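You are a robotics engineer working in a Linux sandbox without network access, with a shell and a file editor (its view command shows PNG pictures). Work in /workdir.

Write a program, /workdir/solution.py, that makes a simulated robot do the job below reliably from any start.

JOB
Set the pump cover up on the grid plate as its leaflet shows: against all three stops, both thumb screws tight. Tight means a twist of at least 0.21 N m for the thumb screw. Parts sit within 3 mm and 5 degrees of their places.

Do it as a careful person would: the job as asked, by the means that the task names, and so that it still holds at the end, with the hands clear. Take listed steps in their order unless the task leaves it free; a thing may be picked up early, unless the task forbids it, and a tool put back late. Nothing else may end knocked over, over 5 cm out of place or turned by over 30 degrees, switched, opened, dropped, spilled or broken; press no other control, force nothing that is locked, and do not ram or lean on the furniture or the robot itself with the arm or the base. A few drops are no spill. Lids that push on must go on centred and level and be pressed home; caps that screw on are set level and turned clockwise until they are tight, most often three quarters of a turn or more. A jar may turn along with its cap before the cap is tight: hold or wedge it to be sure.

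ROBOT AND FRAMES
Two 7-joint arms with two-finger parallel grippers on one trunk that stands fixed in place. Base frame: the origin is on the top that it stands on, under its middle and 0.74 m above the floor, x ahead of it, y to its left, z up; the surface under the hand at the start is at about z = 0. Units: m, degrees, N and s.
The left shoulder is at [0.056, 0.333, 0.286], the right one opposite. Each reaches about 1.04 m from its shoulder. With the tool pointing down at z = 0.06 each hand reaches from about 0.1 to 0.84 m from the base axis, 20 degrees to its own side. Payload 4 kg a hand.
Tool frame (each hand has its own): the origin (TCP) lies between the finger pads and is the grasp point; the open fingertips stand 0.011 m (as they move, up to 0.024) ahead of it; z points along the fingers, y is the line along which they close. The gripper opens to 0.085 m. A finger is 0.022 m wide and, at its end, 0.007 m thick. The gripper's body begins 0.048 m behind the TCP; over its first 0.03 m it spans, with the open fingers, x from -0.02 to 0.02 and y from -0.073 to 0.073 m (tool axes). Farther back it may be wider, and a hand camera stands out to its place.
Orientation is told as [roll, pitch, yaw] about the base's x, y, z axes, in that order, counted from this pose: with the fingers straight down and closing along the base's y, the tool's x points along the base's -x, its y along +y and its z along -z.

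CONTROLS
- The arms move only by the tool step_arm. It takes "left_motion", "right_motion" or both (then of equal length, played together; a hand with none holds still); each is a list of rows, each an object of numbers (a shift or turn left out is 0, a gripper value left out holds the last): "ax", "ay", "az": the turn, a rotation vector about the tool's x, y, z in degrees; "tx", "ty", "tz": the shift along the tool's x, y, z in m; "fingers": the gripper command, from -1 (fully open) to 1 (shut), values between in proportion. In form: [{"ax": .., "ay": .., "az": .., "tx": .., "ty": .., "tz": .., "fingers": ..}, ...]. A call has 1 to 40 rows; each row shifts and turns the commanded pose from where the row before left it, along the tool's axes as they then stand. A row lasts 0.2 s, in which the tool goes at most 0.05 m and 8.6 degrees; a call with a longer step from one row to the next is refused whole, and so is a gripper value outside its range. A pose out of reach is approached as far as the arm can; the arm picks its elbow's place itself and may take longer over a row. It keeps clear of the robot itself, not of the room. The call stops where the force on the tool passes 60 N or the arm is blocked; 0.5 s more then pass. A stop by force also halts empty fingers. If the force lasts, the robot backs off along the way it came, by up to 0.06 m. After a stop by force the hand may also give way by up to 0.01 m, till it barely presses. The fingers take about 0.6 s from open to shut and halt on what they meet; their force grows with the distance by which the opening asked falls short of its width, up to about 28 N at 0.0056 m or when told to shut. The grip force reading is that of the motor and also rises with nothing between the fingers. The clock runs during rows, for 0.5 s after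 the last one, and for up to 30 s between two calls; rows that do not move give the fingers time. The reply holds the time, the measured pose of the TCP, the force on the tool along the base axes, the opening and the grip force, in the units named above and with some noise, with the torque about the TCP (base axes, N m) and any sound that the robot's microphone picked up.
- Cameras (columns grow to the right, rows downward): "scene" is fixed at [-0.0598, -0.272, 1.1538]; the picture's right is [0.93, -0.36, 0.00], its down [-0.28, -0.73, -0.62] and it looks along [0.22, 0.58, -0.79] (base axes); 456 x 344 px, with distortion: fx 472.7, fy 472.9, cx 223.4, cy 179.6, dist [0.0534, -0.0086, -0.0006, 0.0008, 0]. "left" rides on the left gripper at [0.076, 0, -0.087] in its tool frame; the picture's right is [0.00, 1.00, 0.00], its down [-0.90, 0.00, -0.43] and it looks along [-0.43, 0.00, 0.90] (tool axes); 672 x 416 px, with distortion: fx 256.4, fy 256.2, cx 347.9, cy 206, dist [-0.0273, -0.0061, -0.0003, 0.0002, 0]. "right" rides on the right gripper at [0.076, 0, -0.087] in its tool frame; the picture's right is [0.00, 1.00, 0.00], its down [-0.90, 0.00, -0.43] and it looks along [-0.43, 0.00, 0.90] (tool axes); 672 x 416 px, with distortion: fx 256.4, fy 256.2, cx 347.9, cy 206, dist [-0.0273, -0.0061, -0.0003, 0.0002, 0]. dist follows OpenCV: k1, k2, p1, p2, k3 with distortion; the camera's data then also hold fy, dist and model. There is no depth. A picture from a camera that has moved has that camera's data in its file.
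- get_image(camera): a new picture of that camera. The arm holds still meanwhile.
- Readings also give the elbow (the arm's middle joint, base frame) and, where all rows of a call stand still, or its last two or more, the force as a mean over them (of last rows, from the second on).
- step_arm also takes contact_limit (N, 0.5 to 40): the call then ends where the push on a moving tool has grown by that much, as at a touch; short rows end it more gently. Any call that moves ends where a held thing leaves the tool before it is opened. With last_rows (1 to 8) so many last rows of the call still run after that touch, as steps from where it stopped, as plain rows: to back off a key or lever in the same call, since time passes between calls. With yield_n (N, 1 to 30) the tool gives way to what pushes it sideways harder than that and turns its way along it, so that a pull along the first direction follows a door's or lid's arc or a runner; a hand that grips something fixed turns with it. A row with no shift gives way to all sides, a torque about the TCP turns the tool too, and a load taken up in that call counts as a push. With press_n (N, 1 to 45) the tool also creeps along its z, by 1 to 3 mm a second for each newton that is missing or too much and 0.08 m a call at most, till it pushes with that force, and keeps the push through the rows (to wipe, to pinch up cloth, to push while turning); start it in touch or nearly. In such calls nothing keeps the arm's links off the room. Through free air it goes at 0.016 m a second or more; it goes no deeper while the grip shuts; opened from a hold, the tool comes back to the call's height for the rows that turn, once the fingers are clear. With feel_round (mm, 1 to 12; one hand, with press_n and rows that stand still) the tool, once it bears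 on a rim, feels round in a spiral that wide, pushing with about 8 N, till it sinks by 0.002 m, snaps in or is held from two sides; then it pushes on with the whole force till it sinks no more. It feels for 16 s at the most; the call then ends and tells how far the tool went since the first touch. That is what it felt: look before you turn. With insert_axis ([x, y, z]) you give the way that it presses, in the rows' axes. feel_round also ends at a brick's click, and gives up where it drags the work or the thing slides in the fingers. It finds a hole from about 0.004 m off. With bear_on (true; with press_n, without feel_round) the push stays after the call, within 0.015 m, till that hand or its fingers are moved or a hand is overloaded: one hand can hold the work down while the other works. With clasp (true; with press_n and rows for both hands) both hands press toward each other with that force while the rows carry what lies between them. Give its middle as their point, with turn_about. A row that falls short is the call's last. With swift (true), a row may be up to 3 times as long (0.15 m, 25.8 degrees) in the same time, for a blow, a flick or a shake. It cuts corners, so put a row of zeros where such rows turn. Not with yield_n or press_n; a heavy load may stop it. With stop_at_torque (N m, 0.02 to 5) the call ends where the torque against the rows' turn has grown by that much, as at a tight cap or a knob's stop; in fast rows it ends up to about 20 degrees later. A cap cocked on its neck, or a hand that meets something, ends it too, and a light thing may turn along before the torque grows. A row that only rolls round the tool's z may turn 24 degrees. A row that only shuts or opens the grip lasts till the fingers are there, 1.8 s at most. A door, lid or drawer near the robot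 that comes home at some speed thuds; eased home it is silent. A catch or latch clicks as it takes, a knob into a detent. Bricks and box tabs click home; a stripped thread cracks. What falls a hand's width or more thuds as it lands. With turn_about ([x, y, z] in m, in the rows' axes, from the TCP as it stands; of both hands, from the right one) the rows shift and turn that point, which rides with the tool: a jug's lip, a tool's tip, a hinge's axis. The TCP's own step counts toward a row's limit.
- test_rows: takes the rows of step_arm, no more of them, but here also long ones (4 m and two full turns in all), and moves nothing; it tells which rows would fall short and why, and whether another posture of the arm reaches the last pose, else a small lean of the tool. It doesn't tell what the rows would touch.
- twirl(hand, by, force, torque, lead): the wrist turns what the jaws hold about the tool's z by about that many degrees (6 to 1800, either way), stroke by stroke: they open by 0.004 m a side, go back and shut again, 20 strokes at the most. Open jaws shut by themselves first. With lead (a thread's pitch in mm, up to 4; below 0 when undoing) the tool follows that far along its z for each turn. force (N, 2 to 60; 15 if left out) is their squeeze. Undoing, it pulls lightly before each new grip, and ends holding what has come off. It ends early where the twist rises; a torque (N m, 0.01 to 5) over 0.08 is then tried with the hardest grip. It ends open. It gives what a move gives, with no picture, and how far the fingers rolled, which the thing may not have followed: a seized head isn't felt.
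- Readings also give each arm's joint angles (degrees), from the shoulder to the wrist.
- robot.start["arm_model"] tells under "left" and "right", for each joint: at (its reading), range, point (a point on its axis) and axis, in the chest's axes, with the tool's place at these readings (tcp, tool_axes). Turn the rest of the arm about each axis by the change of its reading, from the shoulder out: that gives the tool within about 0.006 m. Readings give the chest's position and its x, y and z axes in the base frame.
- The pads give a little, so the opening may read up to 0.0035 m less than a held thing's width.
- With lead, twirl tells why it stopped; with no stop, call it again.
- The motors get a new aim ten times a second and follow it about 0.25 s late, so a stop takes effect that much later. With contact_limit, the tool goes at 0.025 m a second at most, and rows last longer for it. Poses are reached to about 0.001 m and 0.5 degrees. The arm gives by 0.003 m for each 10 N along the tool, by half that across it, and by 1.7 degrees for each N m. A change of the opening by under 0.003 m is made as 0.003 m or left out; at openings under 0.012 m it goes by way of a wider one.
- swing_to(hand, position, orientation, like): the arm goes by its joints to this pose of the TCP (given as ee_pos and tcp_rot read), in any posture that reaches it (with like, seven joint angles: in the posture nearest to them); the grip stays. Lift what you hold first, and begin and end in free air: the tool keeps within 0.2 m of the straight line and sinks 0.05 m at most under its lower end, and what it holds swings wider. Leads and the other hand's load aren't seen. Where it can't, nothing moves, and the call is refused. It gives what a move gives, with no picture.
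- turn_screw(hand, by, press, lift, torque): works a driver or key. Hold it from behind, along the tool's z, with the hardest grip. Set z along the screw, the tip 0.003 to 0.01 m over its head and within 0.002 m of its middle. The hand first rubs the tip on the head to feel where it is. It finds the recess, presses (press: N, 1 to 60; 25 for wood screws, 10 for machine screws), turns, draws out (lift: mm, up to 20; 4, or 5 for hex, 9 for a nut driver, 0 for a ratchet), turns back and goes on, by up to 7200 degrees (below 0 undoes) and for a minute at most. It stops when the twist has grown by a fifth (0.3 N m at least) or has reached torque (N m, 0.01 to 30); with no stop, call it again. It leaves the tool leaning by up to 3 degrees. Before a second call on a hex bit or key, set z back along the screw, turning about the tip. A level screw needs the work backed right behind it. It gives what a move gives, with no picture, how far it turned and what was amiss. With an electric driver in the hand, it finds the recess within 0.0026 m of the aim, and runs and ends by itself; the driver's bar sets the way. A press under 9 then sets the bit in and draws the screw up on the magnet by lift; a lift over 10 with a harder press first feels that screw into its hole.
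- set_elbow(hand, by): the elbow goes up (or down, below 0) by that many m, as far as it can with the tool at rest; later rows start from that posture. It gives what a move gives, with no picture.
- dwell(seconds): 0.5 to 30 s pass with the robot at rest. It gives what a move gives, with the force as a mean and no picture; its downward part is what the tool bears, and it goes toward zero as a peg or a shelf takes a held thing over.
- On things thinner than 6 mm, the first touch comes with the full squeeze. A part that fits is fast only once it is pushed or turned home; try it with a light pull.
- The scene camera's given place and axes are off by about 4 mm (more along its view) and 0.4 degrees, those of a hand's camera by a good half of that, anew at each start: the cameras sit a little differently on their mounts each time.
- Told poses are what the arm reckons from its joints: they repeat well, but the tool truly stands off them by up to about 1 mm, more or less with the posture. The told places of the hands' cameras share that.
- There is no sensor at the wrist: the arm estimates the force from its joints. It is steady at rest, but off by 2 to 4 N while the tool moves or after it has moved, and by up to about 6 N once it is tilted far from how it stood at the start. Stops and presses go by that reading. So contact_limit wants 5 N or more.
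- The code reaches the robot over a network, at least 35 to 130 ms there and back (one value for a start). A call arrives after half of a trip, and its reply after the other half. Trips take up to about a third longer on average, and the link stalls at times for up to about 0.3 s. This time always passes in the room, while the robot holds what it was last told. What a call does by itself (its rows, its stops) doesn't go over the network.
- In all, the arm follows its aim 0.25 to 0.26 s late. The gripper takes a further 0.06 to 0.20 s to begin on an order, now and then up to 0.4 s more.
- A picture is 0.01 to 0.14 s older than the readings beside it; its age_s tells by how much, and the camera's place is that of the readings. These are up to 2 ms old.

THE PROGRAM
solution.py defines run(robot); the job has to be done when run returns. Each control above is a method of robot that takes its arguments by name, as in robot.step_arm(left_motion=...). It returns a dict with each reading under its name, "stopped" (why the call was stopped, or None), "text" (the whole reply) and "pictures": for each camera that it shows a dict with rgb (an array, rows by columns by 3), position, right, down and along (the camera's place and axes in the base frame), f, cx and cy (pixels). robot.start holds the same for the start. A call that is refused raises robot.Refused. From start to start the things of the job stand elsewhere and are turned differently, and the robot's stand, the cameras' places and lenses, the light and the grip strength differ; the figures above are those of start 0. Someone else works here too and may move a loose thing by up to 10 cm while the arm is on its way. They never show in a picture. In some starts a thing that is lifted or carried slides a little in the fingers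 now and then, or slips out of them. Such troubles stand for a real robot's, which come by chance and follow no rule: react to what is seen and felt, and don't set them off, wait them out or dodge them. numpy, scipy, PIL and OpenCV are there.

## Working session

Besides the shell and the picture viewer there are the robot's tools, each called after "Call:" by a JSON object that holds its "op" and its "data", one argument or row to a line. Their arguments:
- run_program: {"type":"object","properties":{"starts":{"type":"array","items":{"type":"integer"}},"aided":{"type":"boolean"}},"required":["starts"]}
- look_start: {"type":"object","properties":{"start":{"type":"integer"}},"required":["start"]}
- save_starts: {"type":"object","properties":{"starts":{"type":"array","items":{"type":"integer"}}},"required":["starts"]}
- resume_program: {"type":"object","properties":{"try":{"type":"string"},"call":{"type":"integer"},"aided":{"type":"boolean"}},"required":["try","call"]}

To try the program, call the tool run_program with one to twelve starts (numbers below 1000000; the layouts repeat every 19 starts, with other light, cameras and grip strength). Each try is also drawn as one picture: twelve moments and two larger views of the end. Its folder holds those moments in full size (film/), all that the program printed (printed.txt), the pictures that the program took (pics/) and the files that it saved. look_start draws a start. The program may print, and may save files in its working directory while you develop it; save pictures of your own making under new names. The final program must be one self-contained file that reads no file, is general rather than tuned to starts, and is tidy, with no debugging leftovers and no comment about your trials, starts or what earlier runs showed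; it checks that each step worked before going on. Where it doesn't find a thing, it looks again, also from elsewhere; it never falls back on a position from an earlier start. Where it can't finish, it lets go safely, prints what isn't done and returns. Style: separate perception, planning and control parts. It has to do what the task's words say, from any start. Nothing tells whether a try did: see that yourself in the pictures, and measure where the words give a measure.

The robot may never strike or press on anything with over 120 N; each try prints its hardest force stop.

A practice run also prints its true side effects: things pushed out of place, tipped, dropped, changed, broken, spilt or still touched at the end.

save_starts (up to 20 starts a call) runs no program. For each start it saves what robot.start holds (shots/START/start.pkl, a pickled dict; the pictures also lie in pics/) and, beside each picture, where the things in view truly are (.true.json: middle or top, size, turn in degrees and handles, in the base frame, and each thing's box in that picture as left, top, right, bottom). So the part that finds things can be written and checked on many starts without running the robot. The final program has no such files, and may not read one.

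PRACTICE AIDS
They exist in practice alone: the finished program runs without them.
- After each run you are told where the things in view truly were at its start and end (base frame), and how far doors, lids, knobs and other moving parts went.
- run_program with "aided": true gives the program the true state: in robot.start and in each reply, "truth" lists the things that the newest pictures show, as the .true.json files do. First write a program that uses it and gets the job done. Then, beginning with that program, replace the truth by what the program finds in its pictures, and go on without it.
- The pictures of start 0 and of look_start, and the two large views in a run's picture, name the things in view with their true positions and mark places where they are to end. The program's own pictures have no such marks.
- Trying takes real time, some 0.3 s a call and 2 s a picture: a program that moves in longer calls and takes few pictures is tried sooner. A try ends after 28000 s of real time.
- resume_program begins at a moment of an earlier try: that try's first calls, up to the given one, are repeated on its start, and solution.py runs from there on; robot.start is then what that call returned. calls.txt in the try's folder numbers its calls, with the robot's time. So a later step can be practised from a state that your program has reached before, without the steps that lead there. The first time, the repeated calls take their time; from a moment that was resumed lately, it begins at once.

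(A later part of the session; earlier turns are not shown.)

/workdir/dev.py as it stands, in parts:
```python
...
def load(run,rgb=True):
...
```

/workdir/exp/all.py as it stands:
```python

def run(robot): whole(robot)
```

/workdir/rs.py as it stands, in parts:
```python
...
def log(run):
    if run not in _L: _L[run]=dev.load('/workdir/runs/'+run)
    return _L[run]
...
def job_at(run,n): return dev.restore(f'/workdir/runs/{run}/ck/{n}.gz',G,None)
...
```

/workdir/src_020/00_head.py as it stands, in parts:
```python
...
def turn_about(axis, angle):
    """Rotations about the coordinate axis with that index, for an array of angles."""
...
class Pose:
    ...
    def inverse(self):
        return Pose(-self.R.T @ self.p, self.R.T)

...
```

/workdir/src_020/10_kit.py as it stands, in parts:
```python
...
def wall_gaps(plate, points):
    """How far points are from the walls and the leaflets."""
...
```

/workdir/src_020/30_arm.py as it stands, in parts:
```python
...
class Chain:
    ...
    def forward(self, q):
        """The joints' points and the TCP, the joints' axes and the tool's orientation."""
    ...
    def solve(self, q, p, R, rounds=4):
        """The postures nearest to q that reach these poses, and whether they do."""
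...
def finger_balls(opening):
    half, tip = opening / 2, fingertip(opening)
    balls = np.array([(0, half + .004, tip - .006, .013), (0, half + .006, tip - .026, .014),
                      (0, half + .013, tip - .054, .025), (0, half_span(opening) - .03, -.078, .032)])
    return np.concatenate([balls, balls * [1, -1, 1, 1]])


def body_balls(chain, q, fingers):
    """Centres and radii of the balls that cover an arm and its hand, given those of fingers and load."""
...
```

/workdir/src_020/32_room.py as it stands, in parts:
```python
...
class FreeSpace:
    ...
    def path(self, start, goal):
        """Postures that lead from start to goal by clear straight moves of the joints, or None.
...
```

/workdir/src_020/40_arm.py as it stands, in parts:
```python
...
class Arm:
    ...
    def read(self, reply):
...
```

```bash
cd /workdir && cp -r src src_020b 2>/dev/null; rm -rf src_020b; grep -n "NOTE\|STOP" runs/020_start26/trace.txt | cut -c1-260; cat src/32_room.py
```

```text
391:  #307 step_ l t610 15 [-0.1, -0.0, 21.0]  {'contact_limit': 7.0} -> [313.4, 303.5, 71.8] [0.0, 0.3, 90.1] F[-1.0, 1.0, 2.0] o20.1 STOP stopped in row 15 (left hand): the force on the tool changed by as much as was asked; the commanded pose now lies on the
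551:  #427 twirl l t854    {'by': 1800.0, 'force': 25, 'lead': 1.25, 'torque': 0.33} -> [314.1, 429.3, 92.2] [0.3, -0.2, -33.7] F[-3.0, -2.0, 9.0] o27.6 STOP the arm was blocked (upper arm on something outside); the commanded pose is now the measured one
552:NOTE 427 ['the left upper arm leant on something, up to 381 N']
555:NOTE 428 ['the left upper arm leant on something, up to 60 N']
566:  #438 twirl r t1001    {'by': 1550.0, 'force': 25, 'lead': 1.25, 'torque': 0.33} -> [313.2, 309.4, 89.4] [-0.7, 0.8, -122.1] F[-0.0, -1.0, -2.0] o42.0 STOP the twist at the wrist rose to the torque asked for
579:  #449 twirl l t1135    {'by': 1630.0, 'force': 25, 'lead': 1.25, 'torque': 0.33} -> [313.5, 429.8, 88.3] [-0.5, -0.2, 62.6] F[0.0, 1.0, 1.0] o41.7 STOP the twist at the wrist rose to the torque asked for
590:  #459 twirl r t1167    {'by': 1800.0, 'force': 25, 'lead': 1.25, 'torque': 0.33} -> [313.1, 309.4, 92.3] [-0.1, 0.2, -125.4] F[1.0, 2.0, 1.0] o41.7 STOP the twist at the wrist rose to the torque asked for

# ======================================================================================
# Planning: free space and paths
# ======================================================================================

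TRAVEL_FLOOR, REAR = 0.11, -0.22
# The robot sets its elbow a little differently from a plan, so the arm keeps farther off the walls there.
ELBOW_PLAY = 0.02 * ramp(np.abs(ARM_BALLS[:, 0] + ARM_BALLS[:, 1] - 3), 1.5, 0)


class FreeSpace:
    """Where one arm, with its load, is clear of the room and of the rest of the robot."""

    def __init__(self, chain, plate, other_chain, other_posture, fingers):
        self.chain, self.plate, self.fingers = chain, plate, fingers
        centres, radii = body_balls(other_chain, other_posture[None], finger_balls(FULL_OPENING))
        self.fixed = np.concatenate(
            [MAST_BALLS, column_balls(other_chain), np.column_stack([centres[0], radii])])
        self.column = column_balls(chain)

    def gaps(self, q, floor=0.0):
        """The least gap in each posture, with the hand kept above the floor height. The unseen room
        behind the robot is out of bounds, and so is a hanging elbow, to which the robot does not swing."""
        centres, radii = body_balls(self.chain, q, self.fingers)
        arm = len(ARM_BALLS)
        undersides = centres[..., 2] - radii
        folded = (np.linalg.norm(centres[:, arm - 2:, None] - centres[:, None, :6], axis=-1)
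                  - radii[arm - 2:, None] - radii[:6])
        gaps = [ball_gaps(centres[:, 1:], radii[1:], self.fixed),
                ball_gaps(centres[:, 6:], radii[6:], self.column),
                folded.min((1, 2)), undersides[:, :arm - 1].min(1) - 0.06,
                (centres[..., 0] - radii).min(1) - REAR, 0.15 * self.chain.elbow_rise(q) - 0.005]
        if floor:
            gaps.append(undersides[:, arm - 1:].min(1) - floor + 0.02)
        if self.plate is not None:
            radii[:arm] += ELBOW_PLAY
            gaps.append((wall_gaps(self.plate, centres[:, 1:]) - radii[1:]).min(1))
        return np.min(gaps, 0)

    def floor_lift(self, q):
        """How far the hand has to rise from each posture to be at travelling height."""
        centres, radii = body_balls(self.chain, q, self.fingers)
        return TRAVEL_FLOOR + 0.003 - (centres[..., 2] - radii)[:, len(ARM_BALLS) - 1:].min(1)

    def detour(self, starts, ends):
        """A cost for straight moves of the joints that take the tool far off its way, or that are not clear."""
        q = starts + np.linspace(0, 1, 7)[:, None, None] * (ends - starts)
        blocked = self.gaps(q[1:-1].reshape(-1, 7)).reshape(5, -1).min(0) < 0.01
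        return 8 * np.maximum(straying(self.chain.forward(q)[0][..., -1, :]) - 0.04, 0) + 2.5 * blocked

    def path(self, start, goal):
        """Postures that lead from start to goal by clear straight moves of the joints, or None.
        Routes branch out from both ends until two of them meet."""
        ends = np.array([start, goal])
        tightest = self.gaps(ends, TRAVEL_FLOOR) - 0.004

        def clear(q):
            least = (tightest + 0.03 * np.abs(q[:, None] - ends).max(-1)).min(1)
            return self.gaps(q, TRAVEL_FLOOR) > np.minimum(least, 0.015)

        if headway(clear, ends[:1], ends[1:])[0] == 1:
            return [goal]
        chance = np.random.default_rng(0)
        low, high = (self.chain.limits + [0.1, -0.1]).T
        trees = [[start]], [[goal]]
        for spread in (0.15, 0.3, 0.5, 0.8) + (1.2, 0.6, 2.0) * 6:
            vias = start + chance.uniform(0, 1, (120, 1)) * (goal - start)
            vias = np.clip(vias + chance.normal(0, spread, vias.shape), low, high)
            vias = vias[(self.gaps(vias, TRAVEL_FLOOR) > 0.02) & (straightness(vias) == 0)]
            if len(vias):
                heads, tails = (branch_out(clear, tree, vias) for tree in trees)
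                routes = [head + tail[-2::-1] for head, tail in zip(heads, tails) if head and tail]
                if routes:
                    return cut_short(clear, min(routes, key=self.length), chance)
        return None

    def length(self, route):
        """The cost of a route, for the joints and for the tool."""
        q = np.concatenate([np.linspace(a, b, 6) for a, b in zip(route, route[1:])])
        return travel(*route) + 4 * straying(self.chain.forward(q)[0][:, -1])


def headway(clear, starts, ends):
    """Which share of each straight move from a start to its end is clear."""
    starts, ends = np.broadcast_arrays(starts, ends)
    count = 2 + int(np.abs(ends - starts).max() / 0.06)
    passed = np.zeros(len(starts), int)
    for first in range(0, count, 8):
        alive = np.flatnonzero(passed == first)
        if len(alive):
            shares = np.arange(first + 1, min(first + 8, count) + 1)[:, None] / count
            q = starts[alive, None] + shares * (ends - starts)[alive, None]
            passed[alive] += np.logical_and.accumulate(clear(q.reshape(-1, 7)).reshape(len(alive), -1), 1).sum(1)
    return passed / count


def branch_out(clear, tree, vias):
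    """Adds routes that lead towards the vias, and returns for each via the route to it, or None."""
    tips = np.array([route[-1] for route in tree])
    nearest = travel(vias[:, None], tips).argmin(1)
    arrivals = []
    for i, via, share in zip(nearest, vias, headway(clear, tips[nearest], vias)):
        tip = via if share == 1 else tips[i] + 0.7 * share * (via - tips[i])
        if share > 0.05 and straightness(tip) == 0:
            tree.append(tree[i] + [tip])
        arrivals.append(tree[-1] if share == 1 else None)
    return arrivals


def cut_short(clear, route, chance):
    """The corners of a route after its start, once those that are needless have been left out
    and the others drawn in as far as they go."""
    for _ in range(4):
        corners, at = route[:1], 0
        while at < len(route) - 1:
            shares = headway(clear, route[at][None], np.array(route[at + 1:]))
            at += 1 + np.flatnonzero(shares == 1).max(initial=0)
            corners.append(route[at])
        route = corners
        for i in range(1, len(route) - 1):
            before, corner, after = route[i - 1:i + 2]
            options = corner + chance.uniform(0, 1, (40, 7)) ** 2 * ((before + after) / 2 - corner)
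            passable = headway(clear, before[None], options) + headway(clear, options, after[None]) == 2
            options = options[passable & (straightness(options) == 0)]
            route[i] = min([corner, *options], key=lambda option: travel(before, option, after))
    return route[1:]


def travel(*postures):
    """The cost of going through these postures: mostly the turn of the busiest joint."""
    steps = [np.abs(b - a) for a, b in zip(postures, postures[1:])]
    return sum(step.max(-1) + 0.15 * step.sum(-1) for step in steps)


def straightness(q):
    """Above zero where the elbow or the wrist is nearly straight: the robot may not find such a posture."""
    return np.maximum(0.55 - np.abs(q[..., 5]), 0) + np.maximum(0.4 - q[..., 3], 0)


def over_backwards(q):
    """Where the shoulder is turned round and bent back: there is seldom a clear way into such a posture."""
    return (q[..., 1] < 0) & (np.abs(q[..., 0]) > 1.6)


def halfway(start, end):
    options = start + np.array([.5, .4, .6, .3, .7, .2, .8])[:, None] * (end - start)
    return options[straightness(options).argmin()]


def straying(track):
    """How far the points of a track get from the straight way between its ends."""
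    way = track[-1] - track[0]
    shares = ((track - track[0]) * way).sum(-1, keepdims=True) / ((way * way).sum(-1, keepdims=True) + 1e-9)
    return np.linalg.norm(track - track[0] - np.clip(shares, 0, 1) * way, axis=-1).max(0)


def swings(chain, start, end):
    """A straight move of the joints, cut into pieces in which the tool strays little."""
    track = chain.forward(np.linspace(start, end, 15))[0][:, -1]
    if straying(track) < 0.14 and track[:, 2].min() > min(track[0, 2], track[-1, 2]) - 0.035:
        return [end]
    middle = halfway(start, end)
    return swings(chain, start, middle) + swings(chain, middle, end)
```

View /workdir/runs/020_start26/film.png

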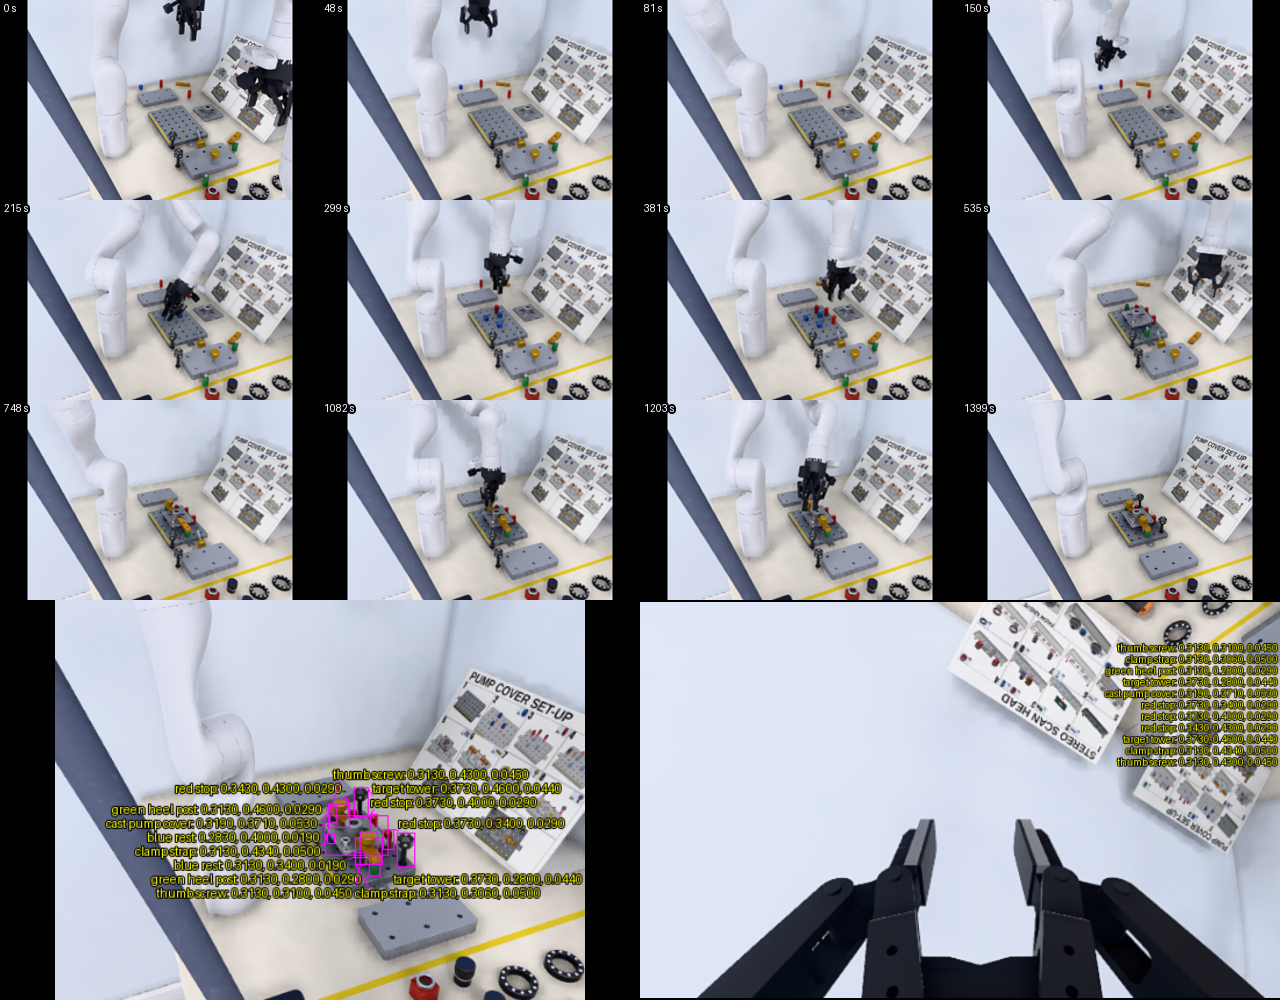

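```bash
cd /workdir && sed -n 540,582p runs/020_start26/trace.txt | cut -c1-250; cat > t25.py <<'E'
# elbow drift in twirl calls
from rs import *
import glob,pickle,re
def raw(run):
    L=[];f=open(f'runs/{run}/log.pkl','rb')
    while True:
        try: L.append(pickle.load(f))
        except EOFError: return [l for l in L if isinstance(l[2],dict)]
if __name__=='__main__':
  for d in sorted(glob.glob(sys.argv[1])):
    run=d.split('/')[-1]; L=raw(run)
    for i,(name,kw,o) in enumerate(L):
        if name=='twirl':
            s=kw['hand']; p=next(l[2] for l in L[:i][::-1] if s+'_elbow' in l[2])
            print(run,i,s[0],f"{o['fingers rolled']:5.0f}",np.round(p[s+'_joint angles']).astype(int).tolist(),'->',np.round(o[s+'_joint angles']).astype(int).tolist(),'elbow',np.round(np.array(p[s+'_elbow'])*1e3).astype(int).tolist(),'d',np.round((np.array(o[s+'_elbow'])-p[s+'_elbow'])*1e3).astype(int).tolist())
E
python t25.py 'runs/020_*'
```

```text
  #419 img right
[search_near 0.2s] tower [209, -94, 43] T0; tower [125, -74, 44] T0 missing []
[inspect 4.3s] rest[0.3,0.3,-0.3]1.1 rest[0.4,0.5,-0.0]0.5 rest[-0.5,0.3,-0.5]0.8 stop[-0.7,0.2,-0.0]0.4 stop[-0.2,0.6,0.0]0.8 stop[-0.1,0.4,0.0]0.5 post[0.2,0.4,0.6]0.9 post[0.0,0.2,0.1]0.0 cover[-1.2,0.5,0.0]0.1 strap[0.3,-1.1,-0.4]0.9 strap[-0.3,0
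[bearing_on_stops 0.0s] [0.62 0.36 0.24]
  #420 swing r t830     -> [450.3, 99.3, 515.7] [12.4, 34.7, -161.2] F[-1.0, -1.0, -1.0] o84.9
  #421 swing r t833     -> [420.0, -314.5, 679.8] [-22.8, 33.7, 142.9] F[-1.0, 1.0, -1.0] o84.9
  #422 step_ l t834 1 [0.0, 0.0, 0.0] [0.06]  -> [359.7, 395.7, 599.4] [22.9, 33.9, -143.1] F[2.0, -0.0, 1.0] o40.5
  #423 swing l t838     -> [313.4, 429.7, 152.4] [0.0, 0.0, 179.9] F[1.0, 0.0, 2.0] o40.5
  #424 step_ l t838 1 [0.0, -0.0, 0.0]   -> [313.0, 429.6, 152.8] [-0.1, 0.0, 180.0] F[0.0, 1.0, 2.0] o40.5
  #425 img left
  #426 step_ l t844 22 [0.2, -0.5, 60.3]  {'contact_limit': 7.0} -> [312.8, 429.9, 92.9] [0.0, 0.0, 179.9] F[1.0, 1.0, 3.0] o40.5
  #427 twirl l t854    {'by': 1800.0, 'force': 25, 'lead': 1.25, 'torque': 0.33} -> [314.1, 429.3, 92.2] [0.3, -0.2, -33.7] F[-3.0, -2.0, 9.0] o27.6 STOP the arm was blocked (upper arm on something outside); the commanded pose is now the measured one
NOTE 427 ['the left upper arm leant on something, up to 381 N']
     TEXT  | .0001, 1.0, 0.0002], [-0.0001, -0.0002, 1.0]] hardest press of base, trunk or arm so far: 379 N stops so far: 1 stopped: the arm was blocked (upper arm on something outside); the commanded pose is now the measured one fingers rolled: 184
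  #428 step_ l t854 1 [0.0, 0.0, 0.0] [0.06]  -> [314.1, 429.2, 92.1] [0.3, -0.2, -33.3] F[0.0, 1.0, 2.0] o40.5
NOTE 428 ['the left upper arm leant on something, up to 60 N']
  #429 step_ l t856 5 [-0.2, 0.3, -60.0]   -> [313.7, 429.1, 152.4] [0.3, -0.2, -33.3] F[2.0, 0.0, 0.0] o40.5
  #430 swing l t861     -> [420.1, 312.8, 679.9] [-22.7, -33.6, 36.9] F[1.0, -0.0, 1.0] o40.5
  #431 step_ r t862 1 [0.0, 0.0, 0.0] [0.06]  -> [420.4, -313.7, 679.7] [-22.6, 33.8, 142.9] F[-1.0, -2.0, 0.0] o39.9
  #432 swing r t865     -> [495.8, 60.1, 481.3] [-8.3, 27.1, -176.7] F[-1.0, -1.0, -3.0] o39.9
  #433 swing r t867     -> [312.8, 309.7, 152.9] [-7.2, 9.1, -150.6] F[0.0, 1.0, -1.0] o39.9
  #434 step_ r t868 1 [-0.0, -0.0, 0.0]   -> [312.9, 309.6, 153.0] [-7.3, 9.1, -150.7] F[0.0, 1.0, -1.0] o39.9
  #435 img right
  #436 step_ r t873 22 [-3.7, 2.4, 59.8]  {'contact_limit': 7.0} -> [313.2, 309.4, 93.3] [-0.1, -0.1, -150.2] F[-1.0, 0.0, -1.0] o39.9
  #437 twirl r t936    {'by': 1800.0, 'force': 25, 'lead': 1.25, 'torque': 0.33} -> [313.4, 310.5, 91.8] [0.1, -0.7, 79.8] F[1.0, 0.0, 1.0] o41.7
     TEXT  | , -161.4] right_elbow: [0.1712, 0.0339, 0.4659] chest position: [-0.0, -0.0002, 0.2858] chest axes: [[1.0, 0.0, 0.0], [0.0, 1.0, 0.0], [0.0, 0.0, 1.0]] hardest press of base, trunk or arm so far: 379 N stops so far: 1 fingers rolled: 850
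  #438 twirl r t1001    {'by': 1550.0, 'force': 25, 'lead': 1.25, 'torque': 0.33} -> [313.2, 309.4, 89.4] [-0.7, 0.8, -122.1] F[-0.0, -1.0, -2.0] o42.0 STOP the twist at the wrist rose to the torque asked for
     TEXT  | n: [-0.0, -0.0002, 0.2858] chest axes: [[1.0, 0.0, 0.0], [0.0, 1.0, 0.0], [0.0, 0.0, 1.0]] hardest press of base, trunk or arm so far: 379 N stops so far: 1 fingers rolled: 605.0 strokes: 6 stopped: the twist at the wrist rose to the tor
  #439 step_ r t1002 1 [0.0, 0.0, 0.0] [0.06]  -> [313.2, 309.4, 89.5] [-0.7, 0.8, -122.1] F[-0.0, -1.0, -2.0] o42.0
  #440 step_ r t1004 5 [5.5, -1.6, -59.6]   -> [313.1, 308.9, 149.4] [-2.6, 11.9, -122.2] F[-0.0, -0.0, -1.0] o42.0
  #441 swing r t1006     -> [494.9, 62.2, 481.4] [8.9, 28.0, -143.3] F[-0.0, -1.0, -2.0] o42.0
  #442 swing r t1009     -> [420.1, -313.5, 680.3] [-0.1, 40.1, 179.9] F[-1.0, 0.0, -0.0] o42.0
  #443 step_ l t1010 1 [0.0, 0.0, 0.0] [0.06]  -> [420.0, 313.3, 679.8] [-22.8, -33.6, 36.9] F[1.0, -0.0, 1.0] o40.5
  #444 swing l t1014     -> [313.0, 429.5, 153.2] [-0.1, 0.1, -0.1] F[0.0, 0.0, 2.0] o40.5
  #445 step_ l t1015 1 [0.0, -0.0, -0.0]   -> [313.3, 429.7, 153.4] [-0.1, 0.0, -0.1] F[0.0, 0.0, 2.0] o40.5
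  #446 img left
  #447 step_ l t1020 22 [-0.8, -0.2, 60.2]  {'contact_limit': 7.0} -> [313.6, 429.3, 92.3] [-0.1, 0.1, -0.1] F[1.0, 0.0, 2.0] o40.5
  #448 twirl l t1082    {'by': 1800.0, 'force': 25, 'lead': 1.25, 'torque': 0.33} -> [313.1, 430.1, 89.6] [0.3, -0.3, -50.4] F[0.0, 1.0, 1.0] o41.7
     TEXT  | .6, -11.9] right_elbow: [0.005, -0.384, 0.6989] chest position: [-0.0, -0.0002, 0.2858] chest axes: [[1.0, 0.0, 0.0], [0.0, 1.0, 0.0], [0.0, 0.0, 1.0]] hardest press of base, trunk or arm so far: 379 N stops so far: 1 fingers rolled: 770
  #449 twirl l t1135    {'by': 1630.0, 'force': 25, 'lead': 1.25, 'torque': 0.33} -> [313.5, 429.8, 88.3] [-0.5, -0.2, 62.6] F[0.0, 1.0, 1.0] o41.7 STOP the twist at the wrist rose to the torque asked for
     TEXT  | n: [-0.0, -0.0002, 0.2858] chest axes: [[1.0, 0.0, 0.0], [0.0, 1.0, 0.0], [0.0, 0.0, 1.0]] hardest press of base, trunk or arm so far: 379 N stops so far: 1 fingers rolled: 466.0 strokes: 5 stopped: the twist at the wrist rose to the tor
  #450 step_ l t1136 1 [0.0, 0.0, 0.0] [0.06]  -> [313.4, 429.8, 88.3] [-0.5, -0.2, 62.6] F[0.0, 1.0, 1.0] o41.7
  #451 step_ l t1138 5 [-0.2, -0.5, -60.0]   -> [313.3, 429.7, 148.8] [-0.5, -0.3, 62.6] F[0.0, 2.0, 1.0] o41.7
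020_start20 465 r   900 [31, 58, -60, 86, -128, -68, -10] -> [51, 44, -17, 87, -165, -52, -163] elbow [367, -158, 517] d [-122, 50, 75]
020_start20 466 r   564 [51, 44, -17, 87, -165, -52, -163] -> [34, 54, -50, 86, -136, -63, -44] elbow [245, -108, 592] d [96, -38, -53]
020_start20 474 r   870 [15, 51, -65, 107, -125, -60, -43] -> [42, 33, -15, 108, -167, -40, -155] elbow [376, -257, 554] d [-142, 79, 84]
020_start20 475 r   605 [42, 33, -15, 108, -167, -40, -155] -> [14, 53, -66, 107, -123, -62, 24] elbow [234, -178, 638] d [151, -79, -95]
020_start20 483 r     2 [30, 58, -61, 86, -127, -68, 20] -> [31, 57, -60, 86, -128, -67, 14] elbow [370, -159, 514] d [-5, 1, 5]
020_start20 491 r     2 [14, 52, -66, 107, -125, -61, 17] -> [15, 50, -62, 107, -128, -58, 4] elbow [380, -259, 550] d [-13, 5, 13]
020_start21 477 l   890 [-68, 30, -50, 131, 40, 36, 18] -> [-78, 42, -70, 131, 57, 49, 170] elbow [129, 523, 654] d [-22, 81, -53]
020_start21 478 l   553 [-78, 42, -70, 131, 57, 49, 170] -> [-51, 24, -26, 132, 24, 28, 64] elbow [107, 604, 601] d [54, -140, 71]
020_start21 486 l   880 [-45, 26, -49, 137, 38, 31, 56] -> [-59, 61, -93, 137, 67, 71, 176] elbow [180, 461, 668] d [57, 190, -174]
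020_start21 487 l   578 [-59, 61, -93, 137, 67, 71, 176] -> [-48, 28, -53, 138, 45, 33, 37] elbow [237, 651, 494] d [-53, -173, 166]
020_start21 495 l    23 [-80, 45, -73, 130, 58, 52, 58] -> [-81, 51, -80, 130, 63, 60, 93] elbow [103, 619, 589] d [-5, 33, -35]
020_start21 503 l    15 [-58, 42, -76, 137, 59, 50, 90] -> [-60, 46, -81, 137, 62, 54, 109] elbow [197, 572, 602] d [6, 22, -21]
020_start22 423 r   920 [94, 54, 60, 89, 130, -67, 37] -> [96, 59, 68, 89, 123, -72, -158] elbow [48, 13, 529] d [-16, 18, -29]
020_start22 424 r   596 [96, 59, 68, 89, 123, -72, -158] -> [86, 49, 46, 88, 140, -61, -54] elbow [32, 31, 500] d [55, -41, 58]
020_start22 425 r     2 [86, 49, 46, 88, 140, -61, -54] -> [88, 50, 50, 89, 137, -62, -68] elbow [87, -10, 558] d [-10, 6, -7]
020_start22 433 r   820 [95, 49, 68, 110, 127, -61, -64] -> [96, 52, 72, 110, 124, -65, -161] elbow [41, -10, 559] d [-7, 14, -19]
020_start22 434 r   655 [96, 52, 72, 110, 124, -65, -161] -> [86, 41, 51, 109, 138, -51, -79] elbow [34, 4, 540] d [53, -56, 61]
020_start22 442 r   454 [94, 55, 62, 88, 129, -68, -82] -> [85, 47, 43, 88, 144, -59, -38] elbow [46, 18, 523] d [46, -37, 44]
020_start22 450 r     2 [95, 48, 68, 110, 127, -60, -34] -> [96, 49, 70, 110, 126, -62, -44] elbow [42, -12, 561] d [-4, 6, -6]
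020_start23 448 r   980 [61, 42, 0, 87, 0, 51, 59] -> [85, 47, 42, 89, -36, 58, -172] elbow [202, -88, 600] d [-106, 67, -31]
020_start23 449 r   476 [85, 47, 42, 89, -36, 58, -172] -> [68, 42, 12, 88, -11, 50, -85] elbow [96, -21, 569] d [75, -49, 28]
020_start23 457 r   850 [54, 32, 1, 108, 0, 40, -83] -> [85, 39, 48, 110, -40, 49, -175] elbow [196, -155, 644] d [-105, 92, -34]
020_start23 458 r   605 [85, 39, 48, 110, -40, 49, -175] -> [56, 32, 5, 109, -7, 39, -56] elbow [91, -63, 610] d [100, -85, 32]
020_start23 466 r     2 [62, 42, 1, 87, -1, 51, -60] -> [63, 42, 4, 87, -3, 51, -68] elbow [197, -86, 600] d [-6, 3, 0]
020_start23 474 r     2 [54, 32, 1, 108, -1, 40, -52] -> [55, 32, 3, 108, -2, 40, -57] elbow [194, -154, 644] d [-3, 2, 0]
020_start25 534 l   930 [-68, 30, -49, 130, 39, 36, -11] -> [-81, 47, -76, 131, 60, 54, 176] elbow [130, 522, 654] d [-32, 108, -76]
020_start25 535 l   563 [-81, 47, -76, 131, 60, 54, 176] -> [-53, 24, -28, 132, 24, 28, 60] elbow [98, 630, 578] d [58, -162, 94]
020_start25 543 l   880 [-45, 26, -49, 137, 39, 32, 54] -> [-59, 62, -94, 137, 68, 72, 175] elbow [180, 460, 667] d [56, 192, -174]
020_start25 544 l   578 [-59, 62, -94, 137, 68, 72, 175] -> [-48, 28, -54, 138, 46, 33, 42] elbow [236, 652, 493] d [-51, -172, 166]
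020_start25 552 l   133 [-79, 44, -73, 130, 58, 52, 58] -> [-76, 36, -62, 130, 50, 43, 51] elbow [105, 618, 590] d [6, -50, 39]
020_start25 560 l   131 [-58, 42, -76, 137, 59, 49, 60] -> [-52, 30, -60, 137, 47, 37, 32] elbow [195, 569, 605] d [-14, -70, 47]
020_start25 579 l   605 [-78, 44, -71, 130, 58, 50, -32] -> [-72, 35, -58, 131, 50, 40, 48] elbow [109, 613, 593] d [16, -58, 42]
020_start25 587 l   490 [-58, 42, -75, 137, 60, 48, 59] -> [-56, 75, -104, 137, 70, 88, 176] elbow [198, 568, 605] d [79, 104, -205]
020_start25 588 l     1 [-56, 75, -104, 137, 70, 88, 176] -> [-57, 42, -74, 137, 59, 48, 23] elbow [277, 672, 400] d [-76, -106, 204]
020_start25 596 l    23 [-79, 44, -72, 130, 59, 51, 27] -> [-81, 49, -77, 130, 62, 56, 55] elbow [106, 617, 590] d [-6, 24, -24]
020_start25 604 l   152 [-58, 42, -75, 137, 59, 49, 60] -> [-56, 36, -68, 137, 54, 42, 53] elbow [199, 569, 603] d [-12, -35, 29]
020_start26 427 l   184 [-61, 28, -52, 134, 41, 35, -23] -> [-73, 61, -92, 134, 68, 72, 156] elbow [147, 505, 659] d [7, 179, -164]
020_start26 437 r   850 [68, 65, -1, 37, 0, 78, -38] -> [74, 64, 20, 39, -19, 78, -161] elbow [207, 20, 466] d [-36, 14, 0]
020_start26 438 r   605 [74, 64, 20, 39, -19, 78, -161] -> [66, 64, -8, 40, 6, 76, -13] elbow [171, 34, 466] d [49, -21, 5]
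020_start26 448 l   770 [-72, 44, -76, 134, 59, 52, 136] -> [-74, 57, -88, 134, 67, 66, 176] elbow [138, 609, 592] d [8, 60, -72]
020_start26 449 l   466 [-74, 57, -88, 134, 67, 66, 176] -> [-64, 31, -56, 135, 47, 36, 89] elbow [146, 669, 520] d [1, -146, 130]
020_start26 459 r     2 [68, 64, -1, 38, 1, 78, -9] -> [68, 64, 0, 38, 0, 78, -14] elbow [208, 19, 468] d [-2, 1, 0]
020_start33 395 r  1030 [42, 47, -35, 86, 30, 56, 95] -> [83, 46, 38, 89, -32, 56, -166] elbow [294, -132, 574] d [-190, 103, 2]
020_start33 396 r   445 [83, 46, 38, 89, -32, 56, -166] -> [62, 42, 1, 88, 0, 49, -54] elbow [104, -29, 576] d [92, -56, 24]
020_start33 404 r   880 [53, 32, 0, 108, 0, 40, -53] -> [87, 40, 51, 110, -40, 50, -176] elbow [197, -155, 643] d [-114, 98, -38]
020_start33 405 r   634 [87, 40, 51, 110, -40, 50, -176] -> [62, 32, 12, 110, -10, 38, -70] elbow [83, -57, 605] d [87, -77, 37]
020_start33 406 r   155 [62, 32, 12, 110, -10, 38, -70] -> [66, 32, 17, 110, -14, 38, -52] elbow [170, -134, 642] d [-12, 9, -2]
020_start33 414 r    17 [61, 42, 0, 87, 0, 51, -61] -> [64, 42, 5, 87, -5, 51, -76] elbow [200, -86, 599] d [-12, 6, 0]
020_start33 422 r     2 [53, 32, 0, 108, -1, 40, -82] -> [54, 32, 2, 108, -2, 40, -86] elbow [197, -155, 644] d [-4, 2, 0]
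020_start37 877 r   940 [69, 38, -4, 96, 3, 46, 76] -> [88, 40, 26, 97, -23, 48, -122] elbow [156, -91, 618] d [-81, 30, -9]
020_start37 878 r   539 [88, 40, 26, 97, -23, 48, -122] -> [79, 38, 12, 97, -10, 46, -87] elbow [75, -61, 609] d [41, -14, 7]
020_start37 886 r   830 [66, 27, 0, 118, 0, 35, -95] -> [94, 31, 40, 119, -31, 40, -174] elbow [144, -157, 660] d [-93, 49, -17]
020_start37 887 r   630 [94, 31, 40, 119, -31, 40, -174] -> [58, 29, -11, 117, 8, 36, -31] elbow [51, -108, 643] d [122, -55, 12]
020_start37 895 r     2 [71, 38, -1, 96, 1, 46, -42] -> [73, 38, 2, 96, -2, 46, -52] elbow [149, -89, 619] d [-8, 3, 0]
020_start37 903 r     2 [65, 27, 0, 118, 0, 35, -66] -> [67, 27, 1, 118, -1, 35, -71] elbow [145, -158, 660] d [-4, 2, 0]
020_start37 921 r     1 [51, 43, -34, 95, 30, 51, -37] -> [51, 43, -32, 95, 28, 50, -39] elbow [246, -112, 594] d [-4, 1, 2]
020_start37 929 r    22 [36, 35, -42, 117, 36, 41, -42] -> [41, 33, -34, 117, 29, 38, -63] elbow [258, -195, 631] d [-25, 9, 10]
020_start37 937 r    17 [50, 44, -36, 95, 31, 51, -68] -> [53, 42, -30, 96, 26, 49, -82] elbow [252, -115, 592] d [-17, 4, 8]
020_start37 945 r    13 [36, 35, -42, 117, 36, 41, -70] -> [40, 33, -36, 117, 31, 39, -82] elbow [257, -194, 632] d [-17, 5, 7]
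```

```bash
cd /workdir && cat src/30_arm.py
```

```text
# ======================================================================================
# Planning: the robot's body
# ======================================================================================

class Chain:
    """Kinematics of one arm. Every method takes arrays of postures, in radians."""
    AXIS_OF_JOINT = (2, 1, 2, 1, 2, 1, 2)

    def __init__(self, model, chest):
        self.limits = np.radians(model["range"])
        carry, points, self.signs = ORIGIN, [], np.ones(7)
        for i, index in enumerate(self.AXIS_OF_JOINT):
            point, axis = chest + model["point"][i], unit(model["axis"][i])
            points.append(carry(point))
            self.signs[i] = np.sign((carry.R @ axis)[index])
            back = rotation(-axis * np.radians(model["at"][i]))
            carry = carry * Pose(point - back @ point, back)
        points.append(carry(chest + model["tcp"]))
        self.base, self.shoulder = points[0], points[1]
        self.links = np.diff(points, axis=0)
        self.tool_axes = np.round(carry.R @ np.transpose(model["tool_axes"]))
        self.upper, self.fore, self.hand = np.diff(np.array(points)[1::2, 2])

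    def forward(self, q):
        """The joints' points and the TCP, the joints' axes and the tool's orientation."""
        R = np.broadcast_to(np.eye(3), q.shape[:-1] + (3, 3))
        points, axes = [np.broadcast_to(self.base, q.shape[:-1] + (3,))], []
        for i, index in enumerate(self.AXIS_OF_JOINT):
            axes.append(R[..., index] * self.signs[i])
            R = R @ turn_about(index, q[..., i] * self.signs[i])
            points.append(points[-1] + R @ self.links[i])
        return np.stack(points, -2), np.stack(axes, -2), R @ self.tool_axes

    def tool(self, q):
        points, _, R = self.forward(q)
        return Pose(points[-1], R)

    def solve(self, q, p, R, rounds=4):
        """The postures nearest to q that reach these poses, and whether they do."""
        for step in range(rounds + 1):
            points, axes, now = self.forward(q)
            turn = 0.5 * np.cross(now, R, axis=-2).sum(-1)
            error = np.concatenate([p - points[:, -1], 0.3 * turn], -1)
            if step == rounds:
                return q, np.linalg.norm(error, axis=-1) < 5e-4
            J = np.concatenate([np.cross(axes, points[:, -1:] - points[:, :-1]), 0.3 * axes], -1)
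            gain = np.linalg.solve(J.transpose(0, 2, 1) @ J + 2e-5 * np.eye(6), error[..., None])
            q = q + np.clip((J @ gain)[..., 0], -0.4, 0.4)

    def elbow_rise(self, q):
        """1 where the elbow is as high as it can be for its wrist, -1 where it is as low."""
        points = self.forward(q)[0]
        along = unit(points[..., 5, :] - self.shoulder)
        out, above = (unit(v - along * (v * along).sum(-1, keepdims=True)) for v in (points[..., 3, :] - self.shoulder, UP))
        return (out * above).sum(-1)

    def slack(self, q):
        """How far the joint that is nearest to an end of its range is from it."""
        return np.minimum(q - self.limits[:, 0], self.limits[:, 1] - q).min(-1)

    def postures(self, p, R, swivels=np.radians(np.arange(-104, 105, 16))):
        """Postures for several tool poses, each with the index of the pose it reaches."""
        reach = p - self.hand * R[..., 2] - self.shoulder
        span = np.linalg.norm(reach, axis=-1)
        index = np.flatnonzero((span < self.upper + self.fore - 0.004) & (span > 0.235))
        index, swivel, arm_flip, wrist_flip = (
            a.ravel() for a in np.meshgrid(index, swivels, [1, -1], [1, -1], indexing="ij"))
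        reach, span = reach[index], span[index, None]
        along = reach / span
        above = unit(UP - along * along[:, 2:])
        out = np.cos(swivel)[:, None] * above + np.sin(swivel)[:, None] * np.cross(along, above)
        foot = (self.upper ** 2 - self.fore ** 2 + span ** 2) / (2 * span)
        elbow = along * foot + out * np.sqrt(np.maximum(self.upper ** 2 - foot ** 2, 0))
        q = np.zeros((len(index), 7))

        def aim(direction, flip):
            return (np.arctan2(flip * direction[:, 1], flip * direction[:, 0]),
                    flip * np.arccos(np.clip(direction[:, 2], -1, 1)))

        q[:, 0], q[:, 1] = aim(elbow / self.upper, arm_flip)
        frame = turn_about(2, q[:, 0]) @ turn_about(1, q[:, 1])
        q[:, 2], q[:, 3] = aim(np.einsum("nji,nj->ni", frame, unit(reach - elbow)), 1)
        frame = frame @ turn_about(2, q[:, 2]) @ turn_about(1, q[:, 3])
        left = frame.transpose(0, 2, 1) @ R[index] @ self.tool_axes.T
        q[:, 4], q[:, 5] = aim(left[..., 2], wrist_flip)
        q[:, 6] = np.arctan2(wrist_flip * left[:, 2, 1], -wrist_flip * left[:, 2, 0])
        q *= self.signs
        keep = self.slack(q) > 0
        index = index[keep]
        q, reached = self.solve(q[keep], p[index], R[index])
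        keep = reached & (self.slack(q) > MIN_SLACK)
        return q[keep], index[keep]


MIN_SLACK = np.radians(4.0)
FULL_OPENING = 0.085
CAMERA_IN_TOOL = Pose(np.array([0.076, 0.0, -0.087]), rotation([0, -0.445, 0]) @ turn_about(2, np.pi / 2))

# Balls that cover the robot: (x, y, z, radius), or for an arm (joint, share of the way to
# the next joint, radius).
ARM_BALLS = np.array(
    [(1, s, r) for s, r in ((0, .068), (.33, .058), (.66, .05))]
    + [(2, s, r) for s, r in ((0, .05), (.33, .052), (.66, .06))]
    + [(3, s, r) for s, r in ((0, .068), (.33, .058), (.66, .048))]
    + [(4, s, r) for s, r in ((0, .042), (.5, .048))]
    + [(5, s, r) for s, r in ((0, .052), (.3, .046), (.6, .042))])
HAND_BALLS = np.array(
    [(0, 0, -.16, .042), (0, 0, -.12, .042), (.05, .022, -.152, .032), (.05, -.022, -.152, .032),
     (.082, 0, -.098, .022), (-.042, 0, -.1, .024), (0, 0, -.075, .028)])
MAST_BALLS = np.array(
    [(0, 0, z, .046) for z in (.015, .055)]
    + [(x, 0, .092, .028) for x in np.arange(-.09, .07, .025)]
    + [(-.163 * s, 0, .1 + .62 * s, .026) for s in np.linspace(0, 1, 22)]
    + [(-.15, 0, .8, .05), (-.13, 0, .86, .07)])


def fingertip(opening):
    """How far the fingertips stand ahead of the TCP."""
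    return min(0.024, np.sqrt(0.0571 ** 2 - (opening / 2 - 0.0049) ** 2) - 0.032)


def half_span(opening):
    """How far the knuckles stand out to either side."""
    return 0.062 + 0.011 * opening / FULL_OPENING


def hand_boxes(opening):
    """The gripper as boxes (low corner, high corner) in the tool frame, fingertips first."""
    half, tip, knuckle = opening / 2, fingertip(opening), half_span(opening)
    pairs = [((-.011, half, tip - .016), (.011, half + .0085, tip)),
             ((-.011, half, tip - .037), (.011, half + .0125, tip - .016)),
             ((-.0195, half, tip - .062), (.0195, half + .032, tip - .038))]
    boxes = []
    for low, high in pairs:
        boxes += [(low, high), ((low[0], -high[1], low[2]), (high[0], -low[1], high[2]))]
    boxes += [((-.02, -knuckle, -.1), (.02, knuckle, -.048)),
              ((-.037, -.037, -.18), (.037, .037, -.097)),
              ((-.056, -.02, -.119), (-.03, .02, -.082)),
              ((.035, -.045, -.17), (.077, .045, -.135)),
              ((.066, -.015, -.114), (.1, .015, -.081))]
    return np.array(boxes)


@lru_cache(maxsize=None)
def hand_skin(opening, coarseness=1):
    """Points on the gripper, and how far each has to stay above whatever lies below it."""
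    points, gaps = [], []
    for i, box in enumerate(hand_boxes(opening)):
        finger = i < 4
        points.append(box_skin(*box, coarseness * (0.0056 if finger else 0.011)))
        gaps.append(np.full(len(points[-1]), 0.0008 if finger else 0.004))
    return np.concatenate(points), np.concatenate(gaps)


def carry_all(p, R, points):
    """The same points as each of several poses carries them."""
    return p[:, None] + points @ R.transpose(0, 2, 1)


def ball_gaps(centres, radii, balls):
    """The least gap between each of several sets of balls and one fixed set."""
    squares = ((centres ** 2).sum(-1)[..., None] - 2 * centres @ balls[:, :3].T
               + (balls[:, :3] ** 2).sum(-1))
    return (np.sqrt(np.maximum(squares, 0)) - radii[:, None] - balls[:, 3]).min((-1, -2))


def finger_balls(opening):
    half, tip = opening / 2, fingertip(opening)
    balls = np.array([(0, half + .004, tip - .006, .013), (0, half + .006, tip - .026, .014),
                      (0, half + .013, tip - .054, .025), (0, half_span(opening) - .03, -.078, .032)])
    return np.concatenate([balls, balls * [1, -1, 1, 1]])


def body_balls(chain, q, fingers):
    """Centres and radii of the balls that cover an arm and its hand, given those of fingers and load."""
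    points, _, R = chain.forward(q)
    joint, share = ARM_BALLS[:, 0].astype(int), ARM_BALLS[:, 1:2]
    arm = points[:, joint] * (1 - share) + points[:, joint + 1] * share
    hand = np.concatenate([HAND_BALLS, fingers])
    return (np.concatenate([arm, carry_all(points[:, -1], R, hand[:, :3])], 1),
            np.concatenate([ARM_BALLS[:, 2], hand[:, 3]]))


def column_balls(chain):
    return np.array([(*chain.base[:2], z, 0.052) for z in np.arange(0.02, 0.25, 0.032)])
```

```bash
cd /workdir && cat > t26.py <<'E'
# min-norm prediction of the elbow for single-stroke twirls; least wall gaps per run
from t25 import *
for d in sorted(glob.glob('runs/01[3-9]_*')+glob.glob('runs/02*_*')):
    run=d.split('/')[-1]
    if not os.path.exists(d+'/ck'): continue
    L=raw(run); 
    try: job=job_at(run,max(int(x[:-3]) for x in os.listdir(d+'/ck')))
    except Exception as e: continue
    worst={}
    for i,(name,kw,o) in enumerate(L):
        for a in job.rig.arms:
            if a.side+'_elbow' not in o: continue
            q0,p0=a.posture,a.pose; a.read(o)
            if i==0: continue
            c,r=body_balls(a.chain,a.posture[None],finger_balls(a.opening)); g=(wall_gaps(job.bench.plate,c[0,1:])-r[1:]); k=(name=='twirl')
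            if g.min()<worst.get(k,(9,))[0]: worst[k]=(round(float(g.min()),3),i,name,a.side[0],int(g.argmin())+1)
            if name=='twirl' and kw['hand']==a.side and (10<abs(o['fingers rolled'])<60 or 'blocked' in str(o['stopped'])) and len(sys.argv)>1:
                roll=(p0.inverse()*a.pose).yaw; roll+=2*np.pi*(roll<-1); q=q0[None]
                for s in np.linspace(0,roll,12)[1:]: q,ok=a.chain.solve(q,p0.p[None],(p0.R@turn_about(2,s))[None])
                E=lambda q:a.chain.forward(q)[0][3]
                print('   ',run,i,a.side[0],f'roll {np.degrees(roll):.0f} q7 {np.degrees(q0[6]):.0f}','actual',((E(a.posture)-E(q0))*1e3).round(),'pred',((E(q[0])-E(q0))*1e3).round())
    print(run,worst.get(False),worst.get(True))
E
OMP_NUM_THREADS=1 python t26.py 1
```

```text
    013_start0 424 l roll 21 q7 83 actual [ -1.   4. -10.] pred [  2.   8. -19.]
013_start0 (0.012, 170, 'swing_to', 'l', 19) (0.064, 424, 'twirl', 'l', 6)
013_start2 (0.007, 65, 'step_arm', 'l', 23) (0.08, 472, 'twirl', 'l', 6)
013_start4 (0.007, 286, 'step_arm', 'l', 25) (0.032, 449, 'twirl', 'l', 18)
013_start5 (0.025, 111, 'step_arm', 'r', 21) (0.058, 413, 'twirl', 'l', 1)
013_start6 (0.006, 87, 'step_arm', 'l', 19) (0.075, 753, 'twirl', 'l', 6)
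013_start7 (0.007, 1, 'swing_to', 'l', 23) (0.193, 383, 'twirl', 'l', 25)
014_start10 (0.023, 448, 'swing_to', 'l', 18) None
014_start11 (0.012, 231, 'swing_to', 'l', 11) None
014_start12 (0.01, 82, 'step_arm', 'l', 19) None
014_start13 (-0.009, 612, 'swing_to', 'l', 6) None
014_start14 (0.023, 1, 'swing_to', 'l', 23) (0.057, 521, 'twirl', 'l', 1)
014_start8 (-0.023, 590, 'swing_to', 'l', 21) None
014_start9 (0.021, 315, 'swing_to', 'l', 11) None
016_start15 (0.01, 154, 'step_arm', 'r', 19) (0.037, 502, 'twirl', 'l', 6)
016_start27 (0.003, 372, 'step_arm', 'r', 21) (0.038, 549, 'twirl', 'l', 6)
016_start28 (0.005, 104, 'swing_to', 'l', 19) (0.034, 591, 'twirl', 'l', 6)
016_start29 (0.019, 438, 'swing_to', 'l', 11) None
016_start30 (0.007, 150, 'swing_to', 'l', 24) (0.113, 836, 'twirl', 'l', 27)
    016_start31 483 l roll 247 q7 -109 actual [   0.  192. -170.] pred [  15.  213. -219.]
016_start31 (-0.002, 484, 'step_arm', 'l', 6) (-0.002, 483, 'twirl', 'l', 6)
016_start32 (0.019, 453, 'swing_to', 'r', 23) None
018_start15 (0.037, 1, 'step_arm', 'l', 6) (0.037, 7, 'twirl', 'l', 6)
019_start16 (0.021, 46, 'step_arm', 'l', 19) (0.036, 485, 'twirl', 'l', 6)
019_start17 (0.021, 438, 'step_arm', 'r', 25) (0.056, 613, 'twirl', 'l', 1)
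019_start18 (0.039, 19, 'swing_to', 'r', 23) None
019_start19 (0.012, 166, 'swing_to', 'l', 19) (0.092, 442, 'twirl', 'l', 6)
019_start24 (0.006, 107, 'step_arm', 'r', 19) (0.04, 412, 'twirl', 'l', 6)
019_start29 (0.026, 71, 'swing_to', 'l', 16) (0.06, 541, 'twirl', 'l', 17)
019_start32 (0.012, 296, 'step_arm', 'r', 25) (0.06, 451, 'twirl', 'l', 17)
020_start20 (0.022, 336, 'step_arm', 'l', 21) (0.037, 491, 'twirl', 'l', 6)
    020_start21 495 l roll 41 q7 58 actual [ -5.  33. -35.] pred [ -4.  37. -40.]
    020_start21 503 l roll 23 q7 90 actual [  6.  22. -21.] pred [  8.  23. -23.]
020_start21 (0.01, 381, 'step_arm', 'l', 21) (0.08, 495, 'twirl', 'l', 6)
020_start22 (0.014, 177, 'step_arm', 'r', 19) (0.058, 450, 'twirl', 'l', 1)
020_start23 (-0.006, 94, 'step_arm', 'l', 6) (0.056, 474, 'twirl', 'l', 6)
    020_start25 596 l roll 32 q7 27 actual [ -6.  25. -24.] pred [ -5.  29. -29.]
020_start25 (0.004, 85, 'step_arm', 'l', 19) (0.059, 587, 'twirl', 'l', 6)
    020_start26 427 l roll 214 q7 -23 actual [   6.  179. -164.] pred [  13.  193. -193.]
020_start26 (-0.001, 428, 'step_arm', 'l', 6) (-0.001, 427, 'twirl', 'l', 6)
    020_start33 414 r roll 19 q7 -61 actual [-12.   6.   1.] pred [-13.   7.  -0.]
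020_start33 (0.025, 1, 'swing_to', 'l', 23) (0.055, 405, 'twirl', 'l', 1)
    020_start37 929 r roll 29 q7 -42 actual [-25.   8.  10.] pred [-25.   8.  10.]
    020_start37 937 r roll 18 q7 -68 actual [-17.   3.   8.] pred [-14.   3.   7.]
    020_start37 945 r roll 16 q7 -70 actual [-17.   5.   7.] pred [-14.   4.   6.]
020_start37 (0.002, 716, 'step_arm', 'l', 27) (0.057, 877, 'twirl', 'l', 1)
```

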